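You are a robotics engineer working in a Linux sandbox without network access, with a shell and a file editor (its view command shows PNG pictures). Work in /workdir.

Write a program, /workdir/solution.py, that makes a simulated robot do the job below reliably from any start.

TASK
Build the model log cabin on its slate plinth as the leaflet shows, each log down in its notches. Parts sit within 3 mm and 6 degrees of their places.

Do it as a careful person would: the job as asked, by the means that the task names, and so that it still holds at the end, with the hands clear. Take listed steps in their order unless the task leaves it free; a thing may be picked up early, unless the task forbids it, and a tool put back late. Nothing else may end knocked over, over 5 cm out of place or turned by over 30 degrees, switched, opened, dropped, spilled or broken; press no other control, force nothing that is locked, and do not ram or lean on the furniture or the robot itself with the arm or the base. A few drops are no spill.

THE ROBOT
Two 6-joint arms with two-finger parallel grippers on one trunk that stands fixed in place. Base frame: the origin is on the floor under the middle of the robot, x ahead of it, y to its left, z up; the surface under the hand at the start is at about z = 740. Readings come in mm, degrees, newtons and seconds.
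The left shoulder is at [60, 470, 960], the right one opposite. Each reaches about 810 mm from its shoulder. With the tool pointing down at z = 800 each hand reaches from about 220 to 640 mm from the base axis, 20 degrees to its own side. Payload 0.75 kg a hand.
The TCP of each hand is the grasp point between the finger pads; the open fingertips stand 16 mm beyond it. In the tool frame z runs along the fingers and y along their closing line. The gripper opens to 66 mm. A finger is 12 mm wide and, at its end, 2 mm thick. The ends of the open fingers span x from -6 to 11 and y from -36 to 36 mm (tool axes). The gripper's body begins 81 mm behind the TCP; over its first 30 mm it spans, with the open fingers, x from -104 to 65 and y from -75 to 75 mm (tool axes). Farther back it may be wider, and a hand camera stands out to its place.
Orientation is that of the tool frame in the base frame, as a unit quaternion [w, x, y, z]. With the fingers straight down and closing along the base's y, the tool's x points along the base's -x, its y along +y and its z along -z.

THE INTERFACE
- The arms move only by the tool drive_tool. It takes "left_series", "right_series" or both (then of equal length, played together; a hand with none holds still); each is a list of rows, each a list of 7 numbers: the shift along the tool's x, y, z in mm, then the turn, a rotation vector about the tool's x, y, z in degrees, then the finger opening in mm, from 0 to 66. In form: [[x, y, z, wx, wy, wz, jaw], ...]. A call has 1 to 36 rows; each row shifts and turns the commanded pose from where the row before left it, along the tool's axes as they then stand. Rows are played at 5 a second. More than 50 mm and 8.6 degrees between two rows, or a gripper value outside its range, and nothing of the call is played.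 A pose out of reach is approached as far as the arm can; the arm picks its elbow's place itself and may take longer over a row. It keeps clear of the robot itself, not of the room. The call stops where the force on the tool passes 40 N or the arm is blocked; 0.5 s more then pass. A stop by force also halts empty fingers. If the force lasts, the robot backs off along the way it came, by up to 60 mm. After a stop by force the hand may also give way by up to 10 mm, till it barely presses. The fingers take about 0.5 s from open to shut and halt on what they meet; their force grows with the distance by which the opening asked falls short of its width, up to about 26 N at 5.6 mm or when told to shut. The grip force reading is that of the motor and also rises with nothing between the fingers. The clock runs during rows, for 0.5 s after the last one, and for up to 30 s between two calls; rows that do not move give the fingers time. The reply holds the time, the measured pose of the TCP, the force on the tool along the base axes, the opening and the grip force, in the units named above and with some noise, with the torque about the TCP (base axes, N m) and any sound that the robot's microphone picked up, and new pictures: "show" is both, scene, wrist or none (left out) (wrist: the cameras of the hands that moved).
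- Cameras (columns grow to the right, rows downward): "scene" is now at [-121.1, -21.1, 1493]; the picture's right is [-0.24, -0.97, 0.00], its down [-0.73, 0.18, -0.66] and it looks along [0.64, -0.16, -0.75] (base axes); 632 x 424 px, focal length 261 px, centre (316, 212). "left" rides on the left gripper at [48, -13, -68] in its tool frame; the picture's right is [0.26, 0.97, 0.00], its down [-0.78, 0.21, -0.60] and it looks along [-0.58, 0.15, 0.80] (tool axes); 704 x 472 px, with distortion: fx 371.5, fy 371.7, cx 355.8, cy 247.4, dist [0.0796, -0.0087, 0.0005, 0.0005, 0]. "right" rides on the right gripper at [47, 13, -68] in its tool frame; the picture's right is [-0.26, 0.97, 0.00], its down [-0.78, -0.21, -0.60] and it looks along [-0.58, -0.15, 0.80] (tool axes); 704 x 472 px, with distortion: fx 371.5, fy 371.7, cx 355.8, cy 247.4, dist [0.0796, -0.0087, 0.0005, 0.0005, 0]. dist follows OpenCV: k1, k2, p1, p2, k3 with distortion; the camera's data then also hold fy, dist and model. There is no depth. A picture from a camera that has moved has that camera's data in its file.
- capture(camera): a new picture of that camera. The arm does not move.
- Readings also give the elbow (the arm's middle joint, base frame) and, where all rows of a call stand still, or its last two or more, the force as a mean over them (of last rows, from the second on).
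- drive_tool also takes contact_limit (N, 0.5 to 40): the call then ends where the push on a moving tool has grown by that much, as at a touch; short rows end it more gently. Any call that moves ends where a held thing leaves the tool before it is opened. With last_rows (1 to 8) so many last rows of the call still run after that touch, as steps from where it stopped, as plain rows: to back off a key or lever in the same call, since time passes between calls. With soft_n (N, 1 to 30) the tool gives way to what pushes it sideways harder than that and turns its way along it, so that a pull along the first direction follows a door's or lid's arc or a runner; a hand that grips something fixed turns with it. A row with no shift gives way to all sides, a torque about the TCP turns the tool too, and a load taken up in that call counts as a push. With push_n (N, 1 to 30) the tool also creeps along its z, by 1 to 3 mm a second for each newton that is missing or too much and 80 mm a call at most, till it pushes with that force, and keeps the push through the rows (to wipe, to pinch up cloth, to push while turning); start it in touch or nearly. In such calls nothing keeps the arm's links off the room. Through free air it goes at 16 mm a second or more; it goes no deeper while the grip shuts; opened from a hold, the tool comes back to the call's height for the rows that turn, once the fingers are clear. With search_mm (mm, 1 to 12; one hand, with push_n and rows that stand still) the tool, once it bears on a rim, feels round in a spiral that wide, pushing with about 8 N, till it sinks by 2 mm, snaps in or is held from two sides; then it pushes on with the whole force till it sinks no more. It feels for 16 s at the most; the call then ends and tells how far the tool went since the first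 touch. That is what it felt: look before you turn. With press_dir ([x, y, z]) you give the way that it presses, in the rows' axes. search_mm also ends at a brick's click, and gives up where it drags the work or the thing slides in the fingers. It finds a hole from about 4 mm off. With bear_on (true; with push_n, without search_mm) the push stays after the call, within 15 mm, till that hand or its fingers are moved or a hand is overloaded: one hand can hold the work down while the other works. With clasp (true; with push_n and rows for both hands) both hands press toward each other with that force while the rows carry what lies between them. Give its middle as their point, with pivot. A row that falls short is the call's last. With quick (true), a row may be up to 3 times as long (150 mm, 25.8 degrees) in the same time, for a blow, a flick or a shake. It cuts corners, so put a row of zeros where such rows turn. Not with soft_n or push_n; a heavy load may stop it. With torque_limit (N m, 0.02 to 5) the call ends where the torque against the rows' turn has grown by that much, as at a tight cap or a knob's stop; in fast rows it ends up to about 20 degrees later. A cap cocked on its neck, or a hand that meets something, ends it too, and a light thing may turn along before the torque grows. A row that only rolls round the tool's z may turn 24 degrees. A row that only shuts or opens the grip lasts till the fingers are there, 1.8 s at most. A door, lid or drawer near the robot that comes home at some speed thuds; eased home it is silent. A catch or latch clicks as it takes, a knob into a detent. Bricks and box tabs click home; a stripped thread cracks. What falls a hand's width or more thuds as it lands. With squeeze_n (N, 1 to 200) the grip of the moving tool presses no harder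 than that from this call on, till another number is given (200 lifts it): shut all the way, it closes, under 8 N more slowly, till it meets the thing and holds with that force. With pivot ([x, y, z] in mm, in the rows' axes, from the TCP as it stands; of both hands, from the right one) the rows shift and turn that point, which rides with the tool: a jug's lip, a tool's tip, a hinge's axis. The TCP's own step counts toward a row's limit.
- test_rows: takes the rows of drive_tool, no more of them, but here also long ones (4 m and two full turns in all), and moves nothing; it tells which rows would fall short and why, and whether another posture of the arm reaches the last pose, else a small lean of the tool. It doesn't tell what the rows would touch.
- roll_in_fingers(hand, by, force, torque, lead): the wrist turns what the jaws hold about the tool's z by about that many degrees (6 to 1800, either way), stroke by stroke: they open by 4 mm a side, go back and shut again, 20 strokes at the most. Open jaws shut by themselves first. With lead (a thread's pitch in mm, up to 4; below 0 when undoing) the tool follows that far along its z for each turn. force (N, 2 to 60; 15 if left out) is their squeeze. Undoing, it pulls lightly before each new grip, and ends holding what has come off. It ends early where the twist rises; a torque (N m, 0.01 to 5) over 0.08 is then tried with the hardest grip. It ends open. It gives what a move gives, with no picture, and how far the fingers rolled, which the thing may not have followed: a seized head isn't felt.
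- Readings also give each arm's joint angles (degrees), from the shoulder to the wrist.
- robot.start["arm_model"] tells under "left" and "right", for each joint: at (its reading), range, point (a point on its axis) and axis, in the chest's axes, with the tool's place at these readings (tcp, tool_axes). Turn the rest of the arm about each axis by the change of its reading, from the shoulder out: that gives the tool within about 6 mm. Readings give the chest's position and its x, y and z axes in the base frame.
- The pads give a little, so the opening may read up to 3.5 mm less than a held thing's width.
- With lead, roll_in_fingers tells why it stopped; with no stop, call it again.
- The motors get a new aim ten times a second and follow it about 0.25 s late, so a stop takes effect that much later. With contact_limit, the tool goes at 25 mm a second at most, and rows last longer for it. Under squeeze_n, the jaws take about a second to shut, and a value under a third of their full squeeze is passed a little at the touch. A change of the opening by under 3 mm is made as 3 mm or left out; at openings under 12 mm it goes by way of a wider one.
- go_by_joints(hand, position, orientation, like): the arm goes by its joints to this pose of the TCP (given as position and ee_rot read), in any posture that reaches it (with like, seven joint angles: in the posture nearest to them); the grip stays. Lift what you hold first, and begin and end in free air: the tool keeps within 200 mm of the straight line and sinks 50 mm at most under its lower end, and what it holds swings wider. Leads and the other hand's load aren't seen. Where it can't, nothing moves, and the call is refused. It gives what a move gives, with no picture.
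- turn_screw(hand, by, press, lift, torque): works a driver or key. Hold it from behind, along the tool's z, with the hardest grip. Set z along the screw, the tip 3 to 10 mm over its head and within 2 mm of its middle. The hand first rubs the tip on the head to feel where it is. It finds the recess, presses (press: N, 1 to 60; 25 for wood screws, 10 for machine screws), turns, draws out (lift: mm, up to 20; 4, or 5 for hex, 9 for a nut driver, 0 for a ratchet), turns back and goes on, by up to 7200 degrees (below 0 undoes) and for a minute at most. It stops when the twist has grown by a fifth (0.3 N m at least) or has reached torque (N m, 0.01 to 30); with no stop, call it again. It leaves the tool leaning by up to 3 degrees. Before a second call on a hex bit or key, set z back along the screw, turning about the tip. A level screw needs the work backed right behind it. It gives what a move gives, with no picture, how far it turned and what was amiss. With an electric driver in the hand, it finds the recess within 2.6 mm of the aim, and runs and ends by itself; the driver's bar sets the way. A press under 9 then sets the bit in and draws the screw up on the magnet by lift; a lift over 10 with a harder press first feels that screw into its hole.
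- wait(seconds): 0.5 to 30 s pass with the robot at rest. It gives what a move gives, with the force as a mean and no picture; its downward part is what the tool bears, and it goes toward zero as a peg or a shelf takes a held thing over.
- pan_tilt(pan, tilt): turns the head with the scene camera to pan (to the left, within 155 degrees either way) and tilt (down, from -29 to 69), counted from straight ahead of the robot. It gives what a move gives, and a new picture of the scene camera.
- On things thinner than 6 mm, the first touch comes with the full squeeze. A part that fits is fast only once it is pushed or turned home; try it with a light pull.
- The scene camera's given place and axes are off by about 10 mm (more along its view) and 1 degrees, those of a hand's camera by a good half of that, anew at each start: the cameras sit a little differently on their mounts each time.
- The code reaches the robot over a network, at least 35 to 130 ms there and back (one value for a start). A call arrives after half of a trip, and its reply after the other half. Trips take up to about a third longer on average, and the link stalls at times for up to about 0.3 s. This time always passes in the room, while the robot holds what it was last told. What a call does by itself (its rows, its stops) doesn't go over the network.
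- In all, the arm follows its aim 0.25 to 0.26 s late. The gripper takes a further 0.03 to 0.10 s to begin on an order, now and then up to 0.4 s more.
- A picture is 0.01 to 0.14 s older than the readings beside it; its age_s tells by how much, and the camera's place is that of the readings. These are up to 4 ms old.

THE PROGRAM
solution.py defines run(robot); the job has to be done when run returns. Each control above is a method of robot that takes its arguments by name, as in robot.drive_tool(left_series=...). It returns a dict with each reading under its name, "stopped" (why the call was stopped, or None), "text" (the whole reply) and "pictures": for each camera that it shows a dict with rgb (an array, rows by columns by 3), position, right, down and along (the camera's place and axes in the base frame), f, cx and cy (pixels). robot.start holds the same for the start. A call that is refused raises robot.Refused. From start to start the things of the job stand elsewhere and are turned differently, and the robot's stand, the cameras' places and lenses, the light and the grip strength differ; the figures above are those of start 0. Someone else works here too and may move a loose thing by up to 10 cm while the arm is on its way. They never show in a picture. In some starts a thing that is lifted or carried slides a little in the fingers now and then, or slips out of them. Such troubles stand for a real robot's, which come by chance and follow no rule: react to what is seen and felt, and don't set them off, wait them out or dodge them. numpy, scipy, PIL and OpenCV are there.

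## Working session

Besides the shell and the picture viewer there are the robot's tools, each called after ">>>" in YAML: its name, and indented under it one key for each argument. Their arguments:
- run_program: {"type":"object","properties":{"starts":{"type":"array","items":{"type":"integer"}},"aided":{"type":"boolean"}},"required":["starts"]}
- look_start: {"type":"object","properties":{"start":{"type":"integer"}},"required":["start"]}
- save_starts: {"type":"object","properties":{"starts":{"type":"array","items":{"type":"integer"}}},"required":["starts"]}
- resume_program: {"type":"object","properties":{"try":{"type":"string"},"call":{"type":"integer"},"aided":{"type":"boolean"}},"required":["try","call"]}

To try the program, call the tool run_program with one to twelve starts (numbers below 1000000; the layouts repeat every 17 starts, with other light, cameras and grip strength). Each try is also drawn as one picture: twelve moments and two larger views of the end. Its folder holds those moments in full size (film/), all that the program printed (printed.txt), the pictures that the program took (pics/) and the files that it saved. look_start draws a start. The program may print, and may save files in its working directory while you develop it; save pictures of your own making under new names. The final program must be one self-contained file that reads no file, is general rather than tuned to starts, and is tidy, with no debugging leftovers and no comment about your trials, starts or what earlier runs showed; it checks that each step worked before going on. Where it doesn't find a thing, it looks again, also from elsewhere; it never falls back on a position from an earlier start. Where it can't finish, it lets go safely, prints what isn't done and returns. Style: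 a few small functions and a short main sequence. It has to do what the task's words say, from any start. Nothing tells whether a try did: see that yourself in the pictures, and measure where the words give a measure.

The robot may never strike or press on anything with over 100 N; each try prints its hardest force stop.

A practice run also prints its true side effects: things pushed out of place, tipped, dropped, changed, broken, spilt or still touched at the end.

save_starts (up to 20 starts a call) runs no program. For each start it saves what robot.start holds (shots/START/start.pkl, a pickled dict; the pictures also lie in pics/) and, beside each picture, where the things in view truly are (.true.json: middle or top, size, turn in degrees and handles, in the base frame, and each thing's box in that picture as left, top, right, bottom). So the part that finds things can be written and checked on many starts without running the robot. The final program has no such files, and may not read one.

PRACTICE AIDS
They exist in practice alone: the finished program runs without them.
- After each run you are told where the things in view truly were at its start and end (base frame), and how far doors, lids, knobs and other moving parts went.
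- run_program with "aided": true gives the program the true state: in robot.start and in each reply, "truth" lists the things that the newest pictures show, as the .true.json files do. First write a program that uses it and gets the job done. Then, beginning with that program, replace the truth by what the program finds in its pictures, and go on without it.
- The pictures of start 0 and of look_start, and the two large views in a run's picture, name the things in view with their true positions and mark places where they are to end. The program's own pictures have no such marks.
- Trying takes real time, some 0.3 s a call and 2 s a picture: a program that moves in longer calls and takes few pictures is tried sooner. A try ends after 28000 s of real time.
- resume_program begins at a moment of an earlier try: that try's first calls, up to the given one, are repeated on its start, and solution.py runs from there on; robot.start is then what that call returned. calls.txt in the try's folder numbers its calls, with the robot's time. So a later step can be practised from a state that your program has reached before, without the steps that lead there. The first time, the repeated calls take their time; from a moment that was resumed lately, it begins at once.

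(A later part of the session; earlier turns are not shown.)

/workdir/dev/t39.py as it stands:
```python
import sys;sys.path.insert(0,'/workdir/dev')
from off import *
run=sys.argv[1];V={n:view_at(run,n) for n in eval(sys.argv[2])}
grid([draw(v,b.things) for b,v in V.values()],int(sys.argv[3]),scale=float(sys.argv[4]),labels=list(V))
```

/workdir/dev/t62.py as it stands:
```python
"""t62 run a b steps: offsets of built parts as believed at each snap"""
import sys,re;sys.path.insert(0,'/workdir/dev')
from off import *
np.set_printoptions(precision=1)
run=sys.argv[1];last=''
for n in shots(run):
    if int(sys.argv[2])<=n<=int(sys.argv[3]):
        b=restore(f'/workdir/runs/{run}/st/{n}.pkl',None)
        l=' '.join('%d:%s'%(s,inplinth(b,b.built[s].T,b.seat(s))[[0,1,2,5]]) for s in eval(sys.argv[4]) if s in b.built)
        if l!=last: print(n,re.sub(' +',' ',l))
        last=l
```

View /workdir/dev/v.png

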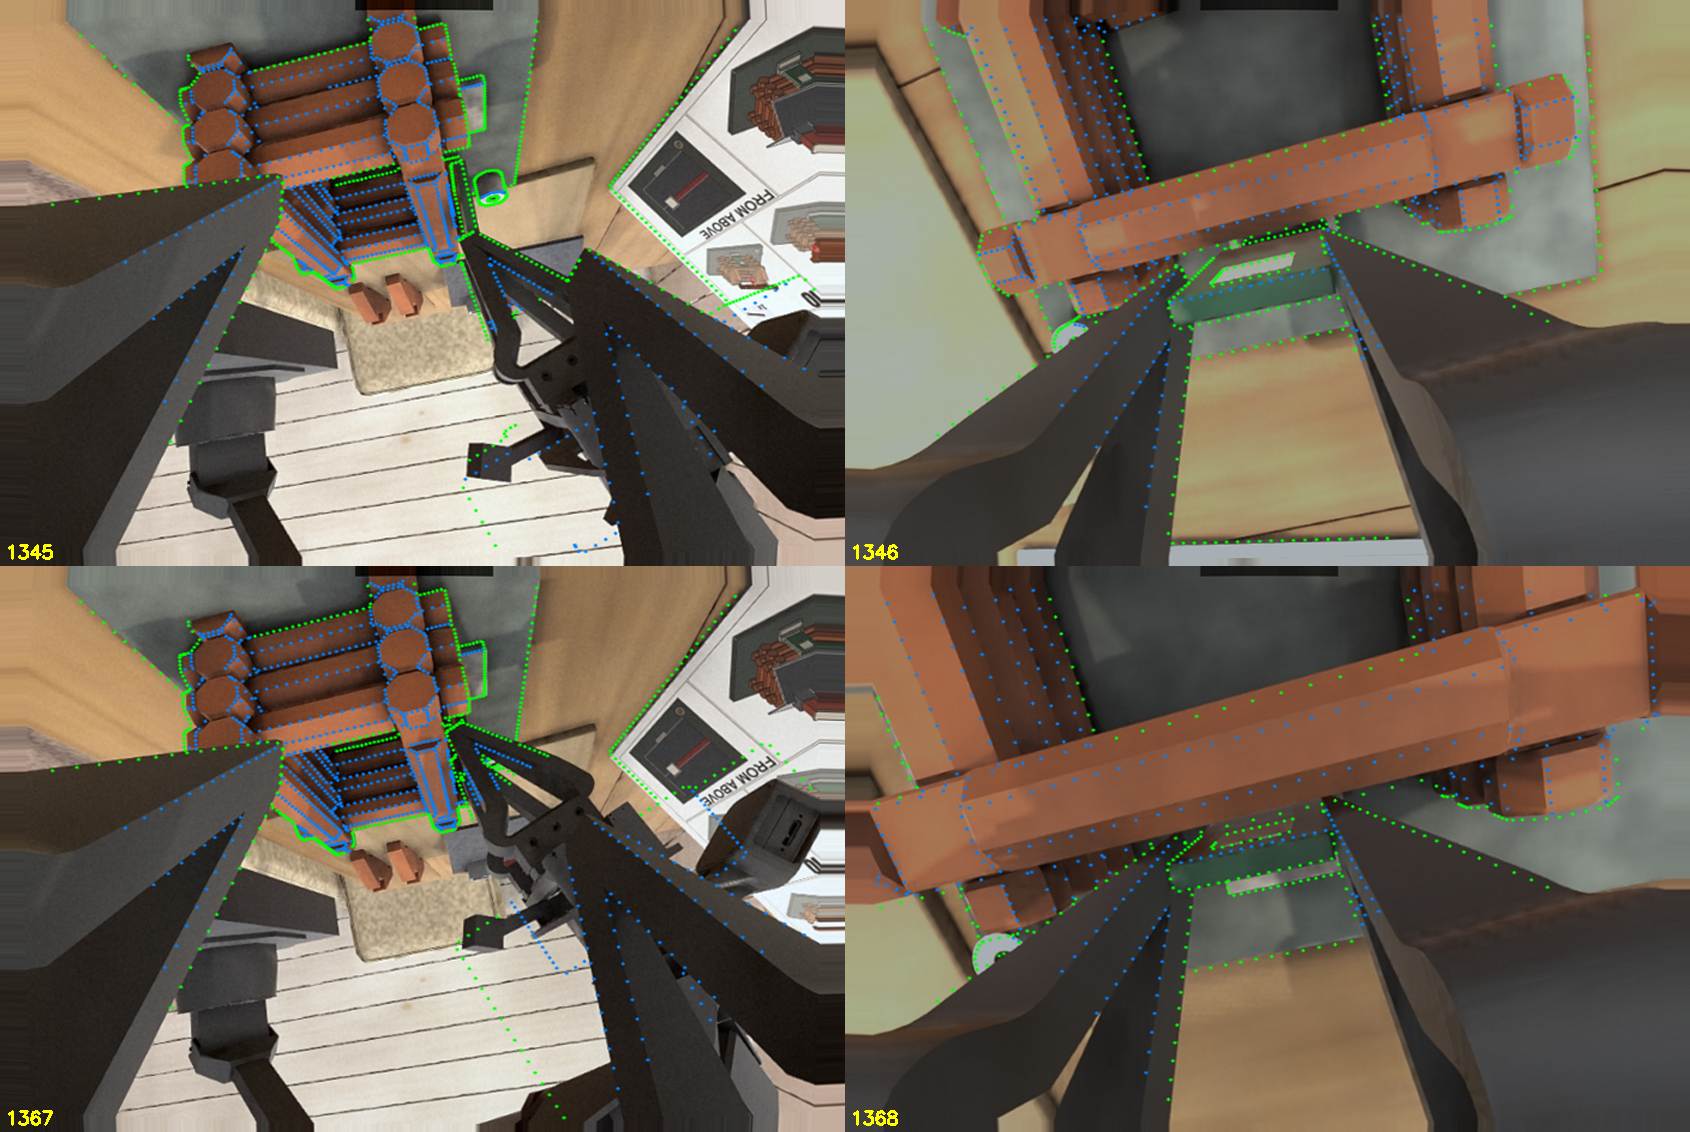

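```bash
cd /workdir/runs && grep -v "^    " 032_start32/out.txt | awk '/STEP 16/{f=1} f' | grep -v "explain\|sides\|route\|cabin" | cut -c1-200; grep -h "INSPECT 18" 0[23]*/out.txt | cut -c1-110
```

```text
STEP 16 roof call 1274 time 1783.3 cpu 156 01:34:19
plan right roof [ 460.09 -574.24  749.3 ] cost 0.9 grip 4 jaw 27 [-17.17  38.16  90.29   3.4   50.52 -11.59] [ 0. -0. -1.] cant 0
  seen 0.73 [-0.68  0.32 -0.    0.    0.    0.06] call 1278
  gap 11.2 11.4
  watch [-61.39  28.08  84.2    2.1   30.79  56.36] [  38.24  256.26 -104.23]
  hold 0.70 0.70 [-0.45  0.04  0.31  0.29  0.01  0.01] call 1306
  aim: vs nominal [-1.33  0.04 -0.73  0.29 -0.15  0.01] seat [0. 0. 0. 0. 0. 0.] part [-2.88 -4.22 33.52 -0.7   0.59  0.5 ] rise 35.3
  SUNK 1.7 caught 0 [ 0.16 -0.23  0.    0.19  0.11  0.01]
  hold 0.68 0.68 [-0.31 -0.02 -1.05 -0.04 -0.68  0.33] call 1322
  aim: vs nominal [-1.65  0.01 -1.79  0.25 -0.83  0.34] seat [0. 0. 0. 0. 0. 0.] part [ 0.18  0.22  2.74 -0.16 -0.77 -0.35] rise 4.1
  hold 0.71 0.71 [ 0.44  0.02  0.86 -0.06  0.47 -0.17] call 1333
  aim: vs nominal [-1.21  0.04 -0.92  0.19 -0.36  0.17] seat [0. 0. 0. 0. 0. 0.] part [ 0.7   0.81 37.78 -0.08 -0.38 -0.14] rise 38.5
  SUNK 0.8 caught 0 [-0.1  -0.26  0.   -0.06  0.41  0.05]
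  hold 0.69 0.69 [-0.27 -0.15 -0.25  0.23  0.1  -0.01] call 1351
  aim: vs nominal [-1.47 -0.12 -1.18  0.41 -0.26  0.16] seat [0. 0. 0. 0. 0. 0.] part [ 0.39  0.1   1.01 -0.21 -0.31 -0.04] rise 1.8
  STRAIGHTENED [ 0.71 -0.07  0.7  -0.11 -0.54 -0.02]
INSPECT 16 roof 0.75 0.80 [-0.29 -0.34  0.52 -0.01  0.13  0.15] off 0.7 rise 0.7 call 1375
  ALL 0.4 0.3 0.4 0.2 0.3 0.6 0.6 0.8 1.2 1.0 0.9 0.8 0.8 0.7 0.6 0.4 0.7 tilt [ 0.   -0.07] z 740.0
STEP 17 chimney call 1376 time 1900.7 cpu 162 01:36:22
plan right chimney [442.5 -14.5 749.3] cost 1.1 grip 15 jaw 42 [50.27 58.93 54.82 -4.66 51.71 33.61] [ 0.23  0.11 -0.97] cant 0
  seen 0.79 [-0.57 -0.47 -0.   -0.   -0.   -0.01] call 1380
  gap 24.9 26.0
  watch [-42.59  40.06  61.7  -36.18  57.04  92.  ] [-39.28 262.39 -51.4 ]
  hold 0.74 0.74 [-0.22 -0.34 -0.28  0.47  0.14  0.19] call 1406
  aim: vs nominal [ 0.07 -0.34 -1.71  0.47  0.14  0.19] seat [ 0.   -0.05  0.4  -0.01  0.13  0.07] part [-2.   -0.62 41.57 -0.45  0.36 -0.01] rise 41.3
  SUNK 0.7 caught 0 [-0.22  0.96  0.    0.19  0.3   0.26]
  hold 0.70 0.70 [ 0.51 -0.06  0.09  0.13  0.68  0.13] call 1429
  aim: vs nominal [ 0.58 -0.4  -1.62  0.6   0.83  0.31] seat [ 0.16 -0.08  0.4  -0.01  0.13 -0.13] part [-0.18 -0.44  0.87 -0.29  0.62 -0.2 ] rise 0.6
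  STRAIGHTENED [-0.19 -0.43  0.06 -0.29  0.62 -0.2 ]
INSPECT 17 chimney 0.81 0.80 [ 0.   -1.31  0.36  0.02  0.21 -0.38] off 1.4 rise 0.4 call 1451
  ALL 0.4 0.6 0.4 0.2 0.3 0.6 0.6 0.8 1.1 0.9 1.0 0.8 0.9 0.8 0.7 0.3 0.8 1.4 tilt [ 0.01 -0.06] z 740.0
STEP 18 flagpole call 1452 time 1995.6 cpu 165 01:38:00
plan right flagpole [523.43  -3.03 749.3 ] cost 2.0 grip 19 jaw 24 [42.51 60.48 50.55  7.95 38.06 -4.09] [ 0.33  0.38 -0.87] cant 0
  seen 0.69 [-1.41 -1.09 -0.    0.    0.   -0.52] call 1456
  gap 6.8 8.2
  watch [-77.65  47.67  53.96  16.09  44.46 -86.34] [-171.53  150.87  -41.36]
  hold 0.62 0.64 [-0.4   0.    0.57  0.22 -0.05 -0.05] call 1486
  aim: vs nominal [-1.55  0.   -0.31  0.22 -0.11 -0.05] seat [0. 0. 0. 0. 0. 0.] part [-1.17  2.8  56.76 -0.08 -1.11  0.4 ] rise 56.8
  SUNK 0.2 caught 1 [-0.72 -1.52  0.   -0.75  0.16  0.04]
  hold 0.63 0.63 [ 1.86  0.09 -1.8  -0.07  2.06  0.02] call 1514
  aim: vs nominal [ 0.31  0.1  -2.1   0.15  1.95 -0.04] seat [0. 0. 0. 0. 0. 0.] part [ 0.48 -0.68  0.9  -1.23  0.18 -0.08] rise 1.0
INSPECT 18 flagpole 0.74 0.76 [-0.18 -0.19  0.41 -2.54  1.3  -0.52] off 3.0 rise 0.6 call 1530
  ALL 0.6 0.4 0.4 0.3 0.6 0.5 0.5 0.7 0.9 0.8 0.9 0.8 1.4 0.9 0.7 0.2 1.0 1.8 tilt [-0.01 -0.05] z 740.0
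TROUBLE a flagpole is out of place call 1530 
plinth 0.77 [ 0.47  0.23 -0.03 -0.05  0.01  0.11]
INSPECT 17 chimney 0.81 0.77 [-0.12 -1.85  0.36  0.17  0.   -0.45] off 2.0 rise 0.4 call 1552
  ALL 0.6 0.4 0.4 0.3 0.6 0.5 0.5 0.7 0.9 0.8 0.9 0.8 1.4 0.9 0.7 0.2 1.1 2.0 tilt [0.01 0.  ] z 740.0
INSPECT 12 door 0.69 0.77 [ 0.49 -0.9   0.16  0.26  0.1   0.52] off 1.2 rise 0.2 call 1559
  ALL 0.6 0.6 0.4 0.3 0.6 0.5 0.6 0.7 0.9 0.8 0.9 0.7 1.2 0.9 0.8 0.2 2.4 2.0 tilt [-0.    0.03] z 740.2
survey flagpole 0.71 | leaflet 0.80
STEP 18 flagpole call 1610 time 2300.2 cpu 181 01:42:27
plan right flagpole [ 288.95 -254.75  758.44] cost 1.5 grip 3 jaw 24 [ 37.53   8.09 121.6   11.22  39.01 -28.35] [ 0.09  0.18 -0.98] cant 0
  seen 0.71 [ 0.04 -0.07 -0.43 -0.14 -0.04  0.3 ] call 1614
  gap 5.9 8.2
  watch [-79.96  40.98  59.97  18.17  46.06 -89.23] [ -34.58  234.32 -145.89]
  hold 0.68 0.69 [ 0.69 -0.01  0.01 -0.02  0.19  0.  ] call 1643
  aim: vs nominal [-0.06 -0.01  0.31 -0.02 -0.19  0.  ] seat [0. 0. 0. 0. 0. 0.] part [ 1.21  0.09 55.05  0.05 -0.    0.31] rise 55.0
  SUNK 0.0 caught 1 [-2.66 -3.    0.   -0.39  0.57 -0.35]
  hold 0.63 0.63 [ 5.04  0.06 -1.49  0.26  3.07 -0.04] call 1675
  aim: vs nominal [ 4.98  0.05 -1.18  0.24  2.89 -0.04] seat [0. 0. 0. 0. 0. 0.] part [-0.29 -1.07  0.36 -1.8   1.51 -0.18] rise 0.5
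INSPECT 18 flagpole 0.73 0.72 [-0.52 -0.32  0.45 -0.8   3.12 -0.1 ] off 3.1 rise 0.7 call 1690
  ALL 0.4 0.4 0.4 0.4 0.8 0.6 0.6 0.8 0.9 0.8 1.0 0.9 1.7 1.0 0.8 0.3 1.2 2.3 tilt [-0.03  0.  ] z 740.0
TROUBLE a flagpole is out of place call 1690 
plinth 0.77 [ 0.09 -0.32  0.56 -0.53  0.49  0.05]
INSPECT 17 chimney 0.80 0.81 [-1.   -2.63  0.45  0.6  -0.31 -0.45] off 3.1 rise 0.7 call 1712
  ALL 0.4 0.5 0.6 0.4 0.8 0.6 0.4 0.8 0.9 0.8 1.0 0.9 1.7 1.0 0.9 0.3 2.0 tilt [0.46 0.52] z 740.5
INSPECT 16 roof 0.74 0.81 [-1.33 -1.29 -0.05  0.45 -0.34 -0.36] off 2.2 rise 1.1 call 1718
  ALL 0.4 0.5 0.8 0.4 0.8 0.8 0.3 0.8 0.9 0.8 0.9 0.9 1.7 1.0 0.9 0.3 2.2 tilt [0.46 0.49] z 740.5
INSPECT 12 door 0.57 0.76 [ 0.65 -0.93  0.    0.61 -0.63  0.14] off 1.3 rise 0.2 call 1725
  ALL 0.4 0.6 0.7 0.5 0.9 0.8 0.4 0.9 1.1 0.9 1.0 1.1 1.3 1.1 0.9 0.6 1.6 tilt [0.4  0.44] z 740.3
survey chimney 0.79 | flagpole 0.72 | leaflet 0.80
STEP 17 chimney call 1776 time 2623.1 cpu 197 01:46:49
plan right chimney [ 429.81 -155.96  875.76] cost 0.9 grip 12 jaw 42 [37.76 37.7  66.32  3.38 74.92 38.06] [-0.  0. -1.] cant 0
  seen 0.81 [-0.47  0.06  0.26  0.01 -0.16  0.22] call 1780
  gap 25.1 26.0
  watch [-55.57  31.18  69.86  -5.09  42.4   96.75] [  23.7   232.09 -112.39]
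  hold 0.76 0.76 [ 0.07  0.04  0.15 -0.04  0.02  0.11] call 1810
  aim: vs nominal [-0.44  0.04 -1.78 -0.04  0.03  0.11] seat [-1.19 -1.47  0.57  0.37 -0.28 -0.06] part [ 1.18 -2.87 47.87 -0.02  0.3  -0.24] rise 47.5
  SUNK 1.4 caught 0 [-0.02 -0.19  0.    0.02  0.1   0.04]
  hold 0.70 0.70 [ 0.3   0.04  0.02 -0.03  0.17  0.03] call 1836
  aim: vs nominal [-0.14  0.07 -1.76 -0.06  0.2   0.13] seat [-1.4  -1.19  0.57  0.37 -0.28  0.01] part [-1.74 -1.27  1.47  0.38 -0.06 -0.01] rise 1.0
  STRAIGHTENED [-0.25 -0.76 -0.4   0.24 -0.4   0.  ]
INSPECT 17 chimney 0.80 0.82 [-0.94 -1.22  0.67  0.4  -0.24 -0.15] off 1.9 rise 0.8 call 1861
  ALL 0.4 0.7 0.7 0.6 0.9 0.9 0.3 1.0 1.1 0.9 0.9 1.2 1.3 1.1 1.0 0.6 1.8 1.9 tilt [0.39 0.43] z 740.3
STEP 18 flagpole call 1862 time 2731.5 cpu 200 01:48:41
plan right flagpole [ 288.65 -254.05  758.66] cost 1.9 grip 19 jaw 24 [ 23.08  15.25 128.52  53.5   34.3  -98.27] [-0.01  0.48 -0.88] cant 0
  seen 0.74 [-0.11 -0.75  0.15  0.69 -0.26 -0.02] call 1866
  gap 6.8 8.2
  watch [-77.02  47.67  54.23  15.89  43.93 -85.36] [-172.4   153.49  -37.34]
  hold 0.64 0.67 [-1.32 -0.03  2.33  0.28  0.07 -0.07] call 1893
  aim: vs nominal [-0.27 -0.03  2.29  0.28  0.31 -0.07] seat [0. 0. 0. 0. 0. 0.] part [ 1.73  0.62 54.33 -0.14 -0.4  -0.31] rise 54.3
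  SUNK -0.7 caught 1 [-0.38 -1.02  0.    0.24 -0.16  0.25]
  hold 0.66 0.66 [ 1.5   0.07 -1.44  0.    1.33  0.  ] call 1925
  aim: vs nominal [ 1.23  0.04  0.86  0.28  1.63 -0.07] seat [0. 0. 0. 0. 0. 0.] part [ 0.32 -0.72  0.26 -1.35  0.4  -0.19] rise 0.4
INSPECT 18 flagpole 0.73 0.73 [-0.12 -0.21 -0.67 -0.74  1.51 -0.39] off 1.9 rise -0.5 call 1941
  ALL 0.6 0.8 0.9 0.8 0.8 1.1 0.5 1.1 1.0 0.8 1.1 1.2 1.5 1.2 1.1 0.7 1.6 2.0 1.9 tilt [0.34 0.4 ] z 740.2
INSPECT 18 flagpole 0.74 0.72 [-0.17 -0.32 -0.35 -0.85  1.57 -0.7 ] off 1.8 rise -0.2 call 1948
  ALL 0.6 0.9 1.0 0.9 1.0 1.2 0.7 1.2 1.0 1.0 1.1 1.4 1.7 1.3 1.2 0.8 1.7 2.0 1.8 tilt [0.29 0.38] z 740.1
INSPECT 17 chimney 0.81 0.83 [-0.6  -1.27  0.73  0.36 -0.19 -0.22] off 1.7 rise 0.9 call 1955
  ALL 0.6 0.9 1.0 0.8 0.9 1.1 0.6 1.2 1.1 1.0 1.1 1.4 1.7 1.3 1.2 0.9 1.7 1.7 2.1 tilt [0.29 0.37] z 740.1
INSPECT 12 door 0.70 0.75 [ 0.31 -1.48  0.36  0.03  0.07 -0.28] off 1.6 rise 0.4 call 1961
  ALL 0.6 0.8 1.0 0.8 1.0 1.0 0.6 1.2 1.0 1.1 1.1 1.5 1.6 1.3 1.2 0.9 2.8 1.7 2.2 tilt [0.29 0.34] z 740.1
END [] call 1967
INSPECT 18 flagpole 0.74 0.78 [ 0.48 -0.15  0.34 -2.87 -2.58 -0.63] off 4.0 rise 0.6 call 1400
INSPECT 18 flagpole 0.72 0.76 [ 0.43  0.12 -0.06 -0.02 -0.06 -0.2 ] off 0.4 rise -0.1 call 1512
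INSPECT 18 flagpole 0.72 0.75 [ 0.43  0.05  0.17 -0.03 -0.06 -0.41] off 0.4 rise 0.2 call 1525
INSPECT 18 flagpole 0.76 0.81 [ 0.2  -0.34 -0.31  0.4  -0.09 -0.43] off 0.9 rise -0.3 call 1511
INSPECT 18 flagpole 0.75 0.80 [ 0.33 -0.43 -0.51  0.33 -0.11 -0.5 ] off 1.0 rise -0.5 call 1525
INSPECT 18 flagpole 0.74 0.76 [-0.16  0.3   0.35  0.18  0.49  0.06] off 0.5 rise 0.4 call 1742
INSPECT 18 flagpole 0.74 0.76 [-0.16  0.25  0.25  0.17  0.5  -0.03] off 0.5 rise 0.3 call 1755
INSPECT 18 flagpole 0.74 0.77 [ 0.19  0.32  0.25 -0.29  0.02  0.27] off 0.7 rise 0.3 call 1615
INSPECT 18 flagpole 0.76 0.79 [ 0.39  0.21  0.4  -0.35  0.06  0.1 ] off 0.9 rise 0.4 call 1630
INSPECT 18 flagpole 0.73 0.77 [ 0.33  0.4  -0.22  0.62 -3.67  0.31] off 3.9 rise 0.0 call 1601
INSPECT 18 flagpole 0.70 0.77 [ 0.02 -0.19 -0.56 -0.15 -0.82  0.45] off 1.1 rise -0.5 call 1785
INSPECT 18 flagpole 0.70 0.77 [ 0.17 -0.25 -0.51 -0.11 -0.87  0.63] off 1.0 rise -0.4 call 1798
INSPECT 18 flagpole 0.75 0.80 [-0.05  0.12  0.08 -0.03  0.05  0.02] off 0.2 rise 0.1 call 1583
INSPECT 18 flagpole 0.75 0.80 [-0.03  0.13  0.05 -0.02  0.01 -0.11] off 0.2 rise 0.0 call 1598
INSPECT 18 flagpole 0.75 0.77 [-0.36  0.1   0.23 -0.03 -0.04 -0.14] off 0.5 rise 0.2 call 1503
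INSPECT 18 flagpole 0.75 0.77 [-0.29  0.15  0.04  0.02 -0.04 -0.5 ] off 0.4 rise 0.0 call 1510
INSPECT 18 flagpole 0.76 0.80 [-0.1  -0.11  0.28 -0.12  0.05 -0.04] off 0.3 rise 0.3 call 1548
INSPECT 18 flagpole 0.76 0.79 [-0.05  0.08  0.13 -0.05  0.03 -0.12] off 0.2 rise 0.1 call 1555
INSPECT 18 flagpole 0.73 0.80 [-0.27 -0.32 -0.07  0.06 -0.01  0.05] off 0.5 rise -0.1 call 1412
INSPECT 18 flagpole 0.73 0.82 [-0.23 -0.42 -0.36  0.05  0.    0.1 ] off 0.6 rise -0.4 call 1420
INSPECT 18 flagpole 0.73 0.77 [ 0.13 -0.08 -0.12 -0.33 -0.54  0.39] off 0.6 rise -0.1 call 1388
INSPECT 18 flagpole 0.73 0.77 [-0.04 -0.27 -0.08 -0.4  -0.44  0.38] off 0.6 rise -0.0 call 1395
INSPECT 18 flagpole 0.74 0.79 [0.06 0.39 0.2  0.08 0.04 0.27] off 0.4 rise 0.2 call 1387
INSPECT 18 flagpole 0.75 0.77 [0.17 0.53 0.19 0.2  0.05 0.59] off 0.4 rise 0.2 call 1394
INSPECT 18 flagpole 0.75 0.78 [ 0.14  0.34  0.32  2.86 -2.23 -0.69] off 3.8 rise 0.6 call 1600
INSPECT 18 flagpole 0.74 0.78 [ 0.16 -0.03  0.39 -0.17 -0.02  0.21] off 0.4 rise 0.4 call 1743
INSPECT 18 flagpole 0.75 0.78 [ 0.17  0.01  0.51 -0.12 -0.01  0.4 ] off 0.6 rise 0.5 call 1750
INSPECT 18 flagpole 0.74 0.77 [ 0.04 -0.44  0.07  0.02  0.04  0.12] off 0.5 rise 0.1 call 1539
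INSPECT 18 flagpole 0.75 0.79 [ 0.08 -0.39  0.01  0.02  0.01  0.09] off 0.4 rise 0.0 call 1547
INSPECT 18 flagpole 0.75 0.78 [-0.1   0.31  0.19 -0.06  0.03  0.29] off 0.4 rise 0.2 call 1537
INSPECT 18 flagpole 0.76 0.78 [-0.12  0.36  0.05 -0.    0.03  0.42] off 0.4 rise 0.1 call 1544
INSPECT 18 flagpole 0.74 0.77 [-0.   -0.29  0.26  0.25  1.57  0.19] off 1.9 rise 0.4 call 1507
INSPECT 18 flagpole 0.74 0.78 [-0.15 -0.3   0.19  0.29  1.6   0.3 ] off 1.8 rise 0.3 call 1514
INSPECT 18 flagpole 0.75 0.80 [ 0.08  0.1   0.03 -0.32 -0.21  0.24] off 0.5 rise 0.1 call 1550
INSPECT 18 flagpole 0.75 0.81 [ 0.09  0.16  0.02 -0.27 -0.21  0.37] off 0.5 rise 0.0 call 1557
INSPECT 18 flagpole 0.72 0.79 [-0.44 -0.33 -0.1   0.1   0.01 -0.06] off 0.6 rise -0.1 call 1681
INSPECT 18 flagpole 0.72 0.78 [-0.51 -0.24 -0.18  0.14  0.03 -0.3 ] off 0.7 rise -0.2 call 1688
INSPECT 18 flagpole 0.71 0.76 [-0.46 -0.16  0.19 -0.04 -0.07  0.01] off 0.6 rise 0.2 call 1503
INSPECT 18 flagpole 0.72 0.76 [-0.41 -0.14  0.21 -0.04 -0.04 -0.05] off 0.5 rise 0.2 call 1510
INSPECT 18 flagpole 0.74 0.76 [-0.18 -0.19  0.41 -2.54  1.3  -0.52] off 3.0 rise 0.6 call 1530
INSPECT 18 flagpole 0.73 0.72 [-0.52 -0.32  0.45 -0.8   3.12 -0.1 ] off 3.1 rise 0.7 call 1690
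INSPECT 18 flagpole 0.73 0.73 [-0.12 -0.21 -0.67 -0.74  1.51 -0.39] off 1.9 rise -0.5 call 1941
INSPECT 18 flagpole 0.74 0.72 [-0.17 -0.32 -0.35 -0.85  1.57 -0.7 ] off 1.8 rise -0.2 call 1948
INSPECT 18 flagpole 0.73 0.75 [ 0.02  0.41  0.09  0.07  0.02 -0.01] off 0.3 rise 0.1 call 1584
INSPECT 18 flagpole 0.73 0.77 [ 0.19  0.27  0.13 -0.01 -0.07 -0.24] off 0.3 rise 0.1 call 1592
```

```bash
cd /workdir/runs && for r in 032_start23 032_start156; do n=$(grep -n "missed the long" $r/out.txt | head -1 | cut -d: -f1); sed -n "$((n-36)),${n}p" $r/out.txt | awk '/^plan|^pass/{f=1} f' | cut -c1-170; done
```

```text
plan left long log [379.86 266.67 758.65] cost 12.1 grip 85 jaw 36 [-38.16  39.98  99.5    0.41  39.79  53.9 ] [-0. -0. -1.] cant 0
  sides long log [0.82 0.81 0.66 0.79] [-5.12 -4.15 -4.24 -4.26] [ 1.    0.71  0.   -0.71] 0
  seen 0.82 [ 0.35 -0.23  0.   -0.   -0.   -0.16] call 758
    slack [-0.  1.  0.] [-0.26  0.12 -1.03 -0.15  0.12  0.36] [375.66 230.07 830.83]
    creep 15.1 -> 28.0 owed 0.0 [ 0.52 -3.22  0.   -0.19  0.04 -0.54]
    creep 9.8 -> 18.6 owed 0.0 [ 0.72 -1.3   0.    0.04 -0.37 -0.06]
    creep 8.0 -> 10.8 owed 0.0 [-0.92 -0.04 -0.    0.12 -0.28 -0.07]
    creep 8.0 -> 4.0 owed 0.0 [-2.1   1.65 -0.    0.36 -0.04  0.09]
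    creep 4.0 -> 1.0 owed 0.0 [-2.55  2.13 -0.    0.44  0.21  0.08]
    creep 1.0 -> -0.9 owed 0.0 [ 0.07  0.04  0.    0.03  0.13 -0.  ]
    creep 6.7 -> 13.4 owed 0.0 [-0.28  0.51 -0.    0.1   0.38 -0.09]
    creep 4.7 -> 9.2 owed 0.0 [-0.6   1.02 -0.    0.26  0.38 -0.01]
    creep 3.2 -> 5.5 owed 0.0 [-0.11  0.6  -0.    0.26  0.39 -0.02]
    creep 3.0 -> 2.5 owed 0.0 [-0.02  0.58 -0.    0.26  0.39 -0.02]
    creep 2.5 -> -1.1 owed 0.0 [ 2.16 -0.8   0.   -0.24 -0.09 -0.02]
  gap 0.0 19.7
    slack [-0. -1. -0.] [-0.32 -1.3  -0.59 -0.09 -0.14  0.28] [374.64 227.24 767.  ]
    slack [-0. -1. -0.] [-0.32 -1.24 -0.56 -0.17 -0.02  0.5 ] [376.15 226.34 769.27]
    creep 3.0 -> 3.9 owed 0.0 [-2.08  1.21  0.01  0.25  0.56  0.01]
    creep 3.0 -> 0.4 owed 0.0 [-1.35  1.33  0.01  0.26  0.4   0.17]
    creep 30.0 -> 23.1 owed 0.0 [ 3.03 -1.89 -0.01 -0.3  -0.35  0.04]
    creep 23.1 -> 0.8 owed 0.0 [ 0.7  -0.06 -0.   -0.27 -0.36  0.07]
TROUBLE the fingers missed the long log call 778 
plan right long log [227.03  48.9  758.65] cost 2.2 grip 4 jaw 27 [ 71.7   61.55  55.75   2.58  61.42 -17.53] [-0.  0. -1.] cant 0
  sides long log [0.8  0.8  0.65 0.78] [-4.19 -3.03 -3.01 -2.99] [ 1.    0.71  0.   -0.71] 0
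  seen 0.80 [ 0.89 -0.35  0.    0.    0.    0.04] call 545
    slack [-0.  1.  0.] [-0.18  0.18 -1.69 -0.13  0.49 -0.09] [223.84  49.2  829.86]
    slack [-0.  1.  0.] [-0.14  0.07 -1.62 -0.2   0.44  0.06] [223.72  48.49 826.77]
    creep 13.7 -> 24.8 owed 0.0 [ 1.53  1.83 -0.    0.58 -0.13 -0.06]
    creep 8.7 -> 15.9 owed 0.0 [-0.72 -0.66  0.    0.17  0.09  0.05]
    creep 8.0 -> 11.1 owed 0.0 [-1.5  -3.19  0.   -0.48  0.23  0.1 ]
    creep 8.0 -> 3.7 owed 0.0 [-1.06 -2.26  0.   -0.73  0.28  0.03]
    creep 3.7 -> -2.6 owed 0.0 [ 0.48  1.71 -0.    0.24 -0.05  0.09]
    creep 0.0 -> -4.6 owed 0.0 [ 0.39  2.46  0.    0.48 -0.13  0.01]
    creep 0.0 -> -4.4 owed 0.2 [ 0.51  1.21 -0.    0.24 -0.05  0.09]
    creep 5.5 -> 10.4 owed 0.0 [ 0.16  0.93  0.    0.4  -0.06 -0.01]
    creep 3.6 -> 7.4 owed 0.0 [-0.68 -1.59  0.   -0.18  0.17 -0.03]
    creep 3.0 -> 5.9 owed 1.5 [-0.72 -1.5   0.   -0.26  0.08 -0.04]
    creep 3.0 -> 4.9 owed 3.4 [-0.79 -2.05  0.   -0.5   0.15 -0.06]
    creep 3.0 -> 1.7 owed 0.0 [-0.39 -1.11  0.   -0.18  0.15 -0.06]
    creep 1.7 -> -0.2 owed 0.0 [ 0.05 -0.02 -0.   -0.18  0.14 -0.01]
  gap 0.0 19.7
    slack [ 0. -1. -0.] [ 0.   -1.37 -0.78  0.19  0.22 -0.06] [228.51  50.01 765.81]
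    slack [ 0. -1. -0.] [ 0.01 -1.51 -1.01  0.13  0.49 -0.18] [228.39  50.01 765.79]
    creep 3.5 -> 8.6 owed 2.2 [ 0.32  0.4  -0.   -0.08 -0.08  0.16]
    creep 3.0 -> 6.3 owed 0.0 [ 0.63  1.37 -0.01  0.25 -0.07  0.02]
    creep 3.0 -> 5.3 owed 2.0 [ 0.72  2.   -0.01  0.33 -0.15  0.02]
    creep 3.0 -> 2.6 owed 0.0 [ 0.45  1.35 -0.01  0.49 -0.13  0.05]
    creep 2.6 -> -1.4 owed 0.0 [ 0.28 -0.52  0.   -0.15 -0.14  0.05]
    creep 30.0 -> 19.3 owed 0.0 [ 0.25 -0.96  0.01  0.03 -0.22  0.15]
    creep 19.3 -> 0.5 owed 0.0 [-0.13 -0.89  0.    0.14 -0.26 -0.13]
TROUBLE the fingers missed the long log call 571 
```

```bash
cd /workdir/runs && awk '/STEP 18 flagpole call 1452/{f=1} /STEP 17 chimney call 1776/{f=0} f' 032_start32/out.txt | awk '/aim:/{c++} c==1||c==2||c==3||c==4' | grep "sink\|SUNK\|INSPECT 18" | cut -c1-150
```

```text
    sink 1.4 -> 22.8 owed 0.0 caught 0 [-0.6   0.74  0.   -0.22  0.01  0.33] [0. 0.] [0.3, -0.1, 2.9]
    sink 1.4 -> 21.7 owed 0.0 caught 0 [-1.05  0.73  0.   -0.23  0.13  0.51] [0. 0.] [1.1, 0.0, 3.0]
    sink 1.4 -> 19.0 owed 0.0 caught 0 [ 0.7   1.48  0.   -0.   -0.25  0.23] [0. 0.] [0.1, 0.0, 2.4]
    sink 1.4 -> 17.3 owed 0.0 caught 0 [ 1.    0.98  0.   -0.03 -0.21  0.06] [0. 0.] [0.7, 0.3, 2.7]
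    sink 1.4 -> 17.4 owed 1.5 caught 0 [ 0.68  0.61  0.   -0.13 -0.11  0.01] [0. 0.] [1.3, -0.1, 3.5]
    sink 1.3 -> 14.9 owed 0.0 caught 0 [-0.12  0.52  0.   -0.06 -0.22  0.04] [0. 0.] [1.0, -0.8, 2.6]
    sink 1.4 -> 14.0 owed 0.0 caught 0 [-0.01  0.13  0.   -0.26 -0.03 -0.  ] [0. 0.] [1.6, 0.5, 3.2]
    sink 1.4 -> 13.0 owed 0.0 caught 0 [ 0.23 -0.57  0.   -0.46  0.11  0.11] [-0.23  0.57] [0.7, -0.1, 3.7]
    sink 1.4 -> 12.2 owed 0.0 caught 0 [ 0.06 -0.43  0.   -0.48  0.11  0.1 ] [-0.23  0.57] [1.8, -0.6, 3.2]
    sink 1.4 -> 9.9 owed 0.0 caught 0 [ 0.36 -0.49  0.   -0.41  0.08 -0.17] [-0.23  0.57] [-0.4, -0.5, 3.2]
    sink 1.4 -> 8.0 owed 0.0 caught 0 [ 0.48 -0.79  0.   -0.61  0.04 -0.04] [-0.23  0.57] [0.8, -0.9, 3.5]
    sink 1.4 -> 6.5 owed 0.0 caught 0 [ 0.13 -0.85  0.   -0.46 -0.01  0.11] [-0.23  0.57] [1.8, -1.2, 2.6]
    sink 1.4 -> 5.1 owed 0.0 caught 0 [ 0.38 -1.03  0.   -0.49  0.07 -0.21] [-0.23  0.57] [1.2, -0.7, 2.7]
    sink 1.4 -> 3.9 owed 0.0 caught 0 [ 0.12 -1.42  0.   -0.51  0.07 -0.22] [-0.23  0.57] [0.8, -0.2, 3.9]
    sink 1.4 -> 1.9 owed 0.0 caught 0 [ 0.28 -1.46  0.   -0.73  0.08 -0.3 ] [-0.23  0.57] [2.6, -0.1, 3.4]
    sink 1.4 -> 0.9 owed 0.0 caught 0 [-0.07 -1.07  0.   -0.58  0.03 -0.15] [-0.23  0.57] [1.0, 0.5, 2.6]
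    sink 1.4 -> 0.2 owed 0.7 caught 0 [-0.12 -0.59  0.   -0.49  0.05  0.09] [-0.23  0.57] [1.1, -0.4, 3.2]
    sink 1.4 -> 0.2 owed 2.1 caught 0 [-0.23 -0.95  0.   -0.59 -0.09  0.31] [-0.23  0.57] [-1.0, -1.1, 7.2]
    sink 0.7 -> 0.2 owed 2.8 caught 0 [-0.72 -1.52  0.   -0.75  0.16  0.04] [-0.23  0.57] [-0.1, -0.1, 8.6]
  SUNK 0.2 caught 1 [-0.72 -1.52  0.   -0.75  0.16  0.04]
INSPECT 18 flagpole 0.74 0.76 [-0.18 -0.19  0.41 -2.54  1.3  -0.52] off 3.0 rise 0.6 call 1530
    sink 1.4 -> 23.2 owed 1.2 caught 0 [-0.3  -0.93  0.   -0.31  0.18 -0.05] [0. 0.] [0.5, 0.5, 3.0]
    sink 1.4 -> 21.8 owed 0.0 caught 0 [ 0.38 -0.53  0.   -0.21 -0.04 -0.18] [0. 0.] [0.0, 0.4, 2.0]
    sink 1.4 -> 20.2 owed 0.0 caught 0 [ 0.53  0.04  0.    0.02 -0.07 -0.02] [0. 0.] [0.7, 0.5, 2.3]
    sink 1.4 -> 19.2 owed 0.0 caught 0 [-0.65 -0.52  0.   -0.07  0.13 -0.03] [0. 0.] [1.2, -0.1, 3.5]
    sink 1.4 -> 18.9 owed 1.1 caught 0 [-0.83 -0.53  0.   -0.07  0.13 -0.03] [0. 0.] [1.2, 0.2, 3.4]
    sink 1.4 -> 16.6 owed 0.0 caught 0 [-0.16  0.62  0.    0.03  0.16 -0.04] [0. 0.] [0.4, 1.2, 2.9]
    sink 1.4 -> 15.4 owed 0.0 caught 0 [-0.1   0.35  0.   -0.13  0.21 -0.06] [0. 0.] [0.3, -0.3, 2.8]
    sink 1.4 -> 13.8 owed 0.0 caught 0 [-0.35  0.21  0.    0.01  0.14 -0.07] [0. 0.] [0.5, -0.6, 2.6]
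    sink 1.4 -> 13.5 owed 1.1 caught 0 [-0.24  0.3   0.    0.01  0.14 -0.07] [ 0.24 -0.3 ] [0.7, 1.0, 2.5]
    sink 1.4 -> 11.5 owed 0.0 caught 0 [ 0.34  1.34  0.    0.13 -0.08  0.53] [ 0.24 -0.3 ] [-0.5, -0.3, 1.2]
    sink 1.4 -> 10.5 owed 0.0 caught 0 [-0.46  1.31  0.    0.19  0.06  0.54] [ 0.24 -0.3 ] [1.6, 0.1, 3.0]
    sink 1.4 -> 8.2 owed 0.0 caught 0 [-0.68  0.61  0.    0.03  0.13  0.36] [ 0.24 -0.3 ] [1.5, 0.0, 2.7]
    sink 1.4 -> 7.2 owed 0.0 caught 0 [-0.78  0.62  0.    0.14  0.17  0.26] [ 0.24 -0.3 ] [1.3, -0.2, 2.1]
    sink 1.4 -> 5.7 owed 0.0 caught 0 [-0.65 -0.32  0.    0.05  0.14 -0.02] [ 0.24 -0.3 ] [0.7, -1.1, 2.7]
    sink 1.4 -> 4.6 owed 0.0 caught 0 [-0.1  -0.76  0.   -0.05  0.09 -0.16] [ 0.24 -0.3 ] [-0.1, 0.5, 3.0]
    sink 1.4 -> 3.1 owed 0.0 caught 0 [ 0.26 -0.99  0.   -0.15  0.06 -0.44] [ 0.24 -0.3 ] [0.8, 0.8, 2.6]
    sink 1.4 -> 1.5 owed 0.0 caught 0 [ 0.42 -1.16  0.   -0.16  0.05 -0.46] [ 0.24 -0.3 ] [0.3, 0.4, 3.6]
    sink 1.4 -> 0.2 owed 0.0 caught 0 [ 0.76 -0.68  0.   -0.02 -0.02 -0.46] [ 0.24 -0.3 ] [-0.6, 0.0, 4.7]
    sink 1.4 -> 0.1 owed 1.4 caught 0 [-0.22 -1.55  0.   -0.23  0.14 -0.36] [ 0.24 -0.3 ] [0.1, 0.1, 7.3]
    sink 1.4 -> 0.0 owed 2.7 caught 0 [-2.66 -3.    0.   -0.39  0.57 -0.35] [ 0.24 -0.3 ] [-1.1, 0.6, 9.0]
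  SUNK 0.0 caught 1 [-2.66 -3.    0.   -0.39  0.57 -0.35]
INSPECT 18 flagpole 0.73 0.72 [-0.52 -0.32  0.45 -0.8   3.12 -0.1 ] off 3.1 rise 0.7 call 1690
```

```bash
cd /workdir/dev && export OMP_NUM_THREADS=1 OPENBLAS_NUM_THREADS=1 && python t62.py 032_start32 1370 1970 "[16,17]" | head -30; python t39.py 032_start32 "[1957,1959,1961,1955]" 2 1.2; grep -h -A1 "INSPECT 1[27]" ../runs/032*/out.txt | grep ALL | awk 'NF>24{print $18,$19}' | tr '\n' ';'
```

```text
1371 16:[ 0.7 -0.1 0.7 -0. ]
1380 16:[-0.3 -0.3 0.5 0.1]
1428 16:[-0.1 -0.1 0.5 0.1]
1446 16:[ 0. 0. 0.5 -0.1] 17:[-0.6 -0.9 -0.1 -0.3]
1456 16:[-0.1 -0.7 0.4 -0.3] 17:[ 0. -1.3 0.4 -0.4]
1513 16:[-0.2 -0.9 0.4 -0.4] 17:[-0.1 -1.5 0.4 -0.3]
1526 16:[-0.2 -0.9 0.4 -0.4] 17:[-0.2 -1.6 0.4 -0.3]
1538 16:[ 0.1 -0.8 0.4 -0.5] 17:[-0.2 -1.7 0.3 -0.4]
1554 16:[-0.2 -1.1 0.3 -0.4] 17:[-0.1 -1.9 0.4 -0.4]
1562 16:[-0. -2.3 -0. -0.4] 17:[-0.1 -1.9 0.2 -0.4]
1674 16:[-0.1 -1.6 -0. -0.6] 17:[-0.2 -2.2 0.2 -0.4]
1686 16:[ 0. -1.4 -0. -0.5] 17:[-0.2 -2.2 0.2 -0.5]
1698 16:[ 0.1 -1. 0.2 -0.5] 17:[-0.1 -2.2 0.3 -0.5]
1714 16:[-0.9 -1.6 0.2 -0.5]
1720 16:[-1.3 -1.3 -0. -0.4]
1728 16:[-0.7 -1.2 0.3 -0.2]
1835 16:[-0.9 -1.1 0.3 -0.1]
1856 16:[-1.1 -0.9 0.3 0. ] 17:[-1.5 -1.1 -0.3 -0.1]
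1866 16:[-1.1 -1.1 0.3 -0.1] 17:[-0.9 -1.2 0.7 -0.1]
1924 16:[-0.5 -1.6 0.3 0. ] 17:[-0.9 -1.3 0.7 -0.1]
1937 16:[-0.2 -1.6 0.3 -0.1] 17:[-0.9 -1.4 0.7 -0.1]
1944 16:[-0.5 -1.3 0.4 -0.1] 17:[-0.8 -1.5 0.7 -0.1]
1950 16:[-0.6 -1.2 0.5 -0.2] 17:[-0.6 -1.6 0.7 -0.1]
1957 16:[-0.8 -1.1 0.5 -0.1] 17:[-0.6 -1.3 0.7 -0.2]
0.2 0.5;0.4 0.4;0.7 0.7;0.6 0.6;1.6 0.6;0.5 0.6;0.2 0.6;0.4 0.3;0.3 0.3;0.4 0.3;0.4 0.6;0.5 0.5;0.2 0.4;0.3 0.3;0.3 0.4;0.9 0.4;0.8 1.4;1.1 2.0;1.7 1.7;2.8 1.7;0.8 1.0;0.8 0.9;1.1 1.1;
```

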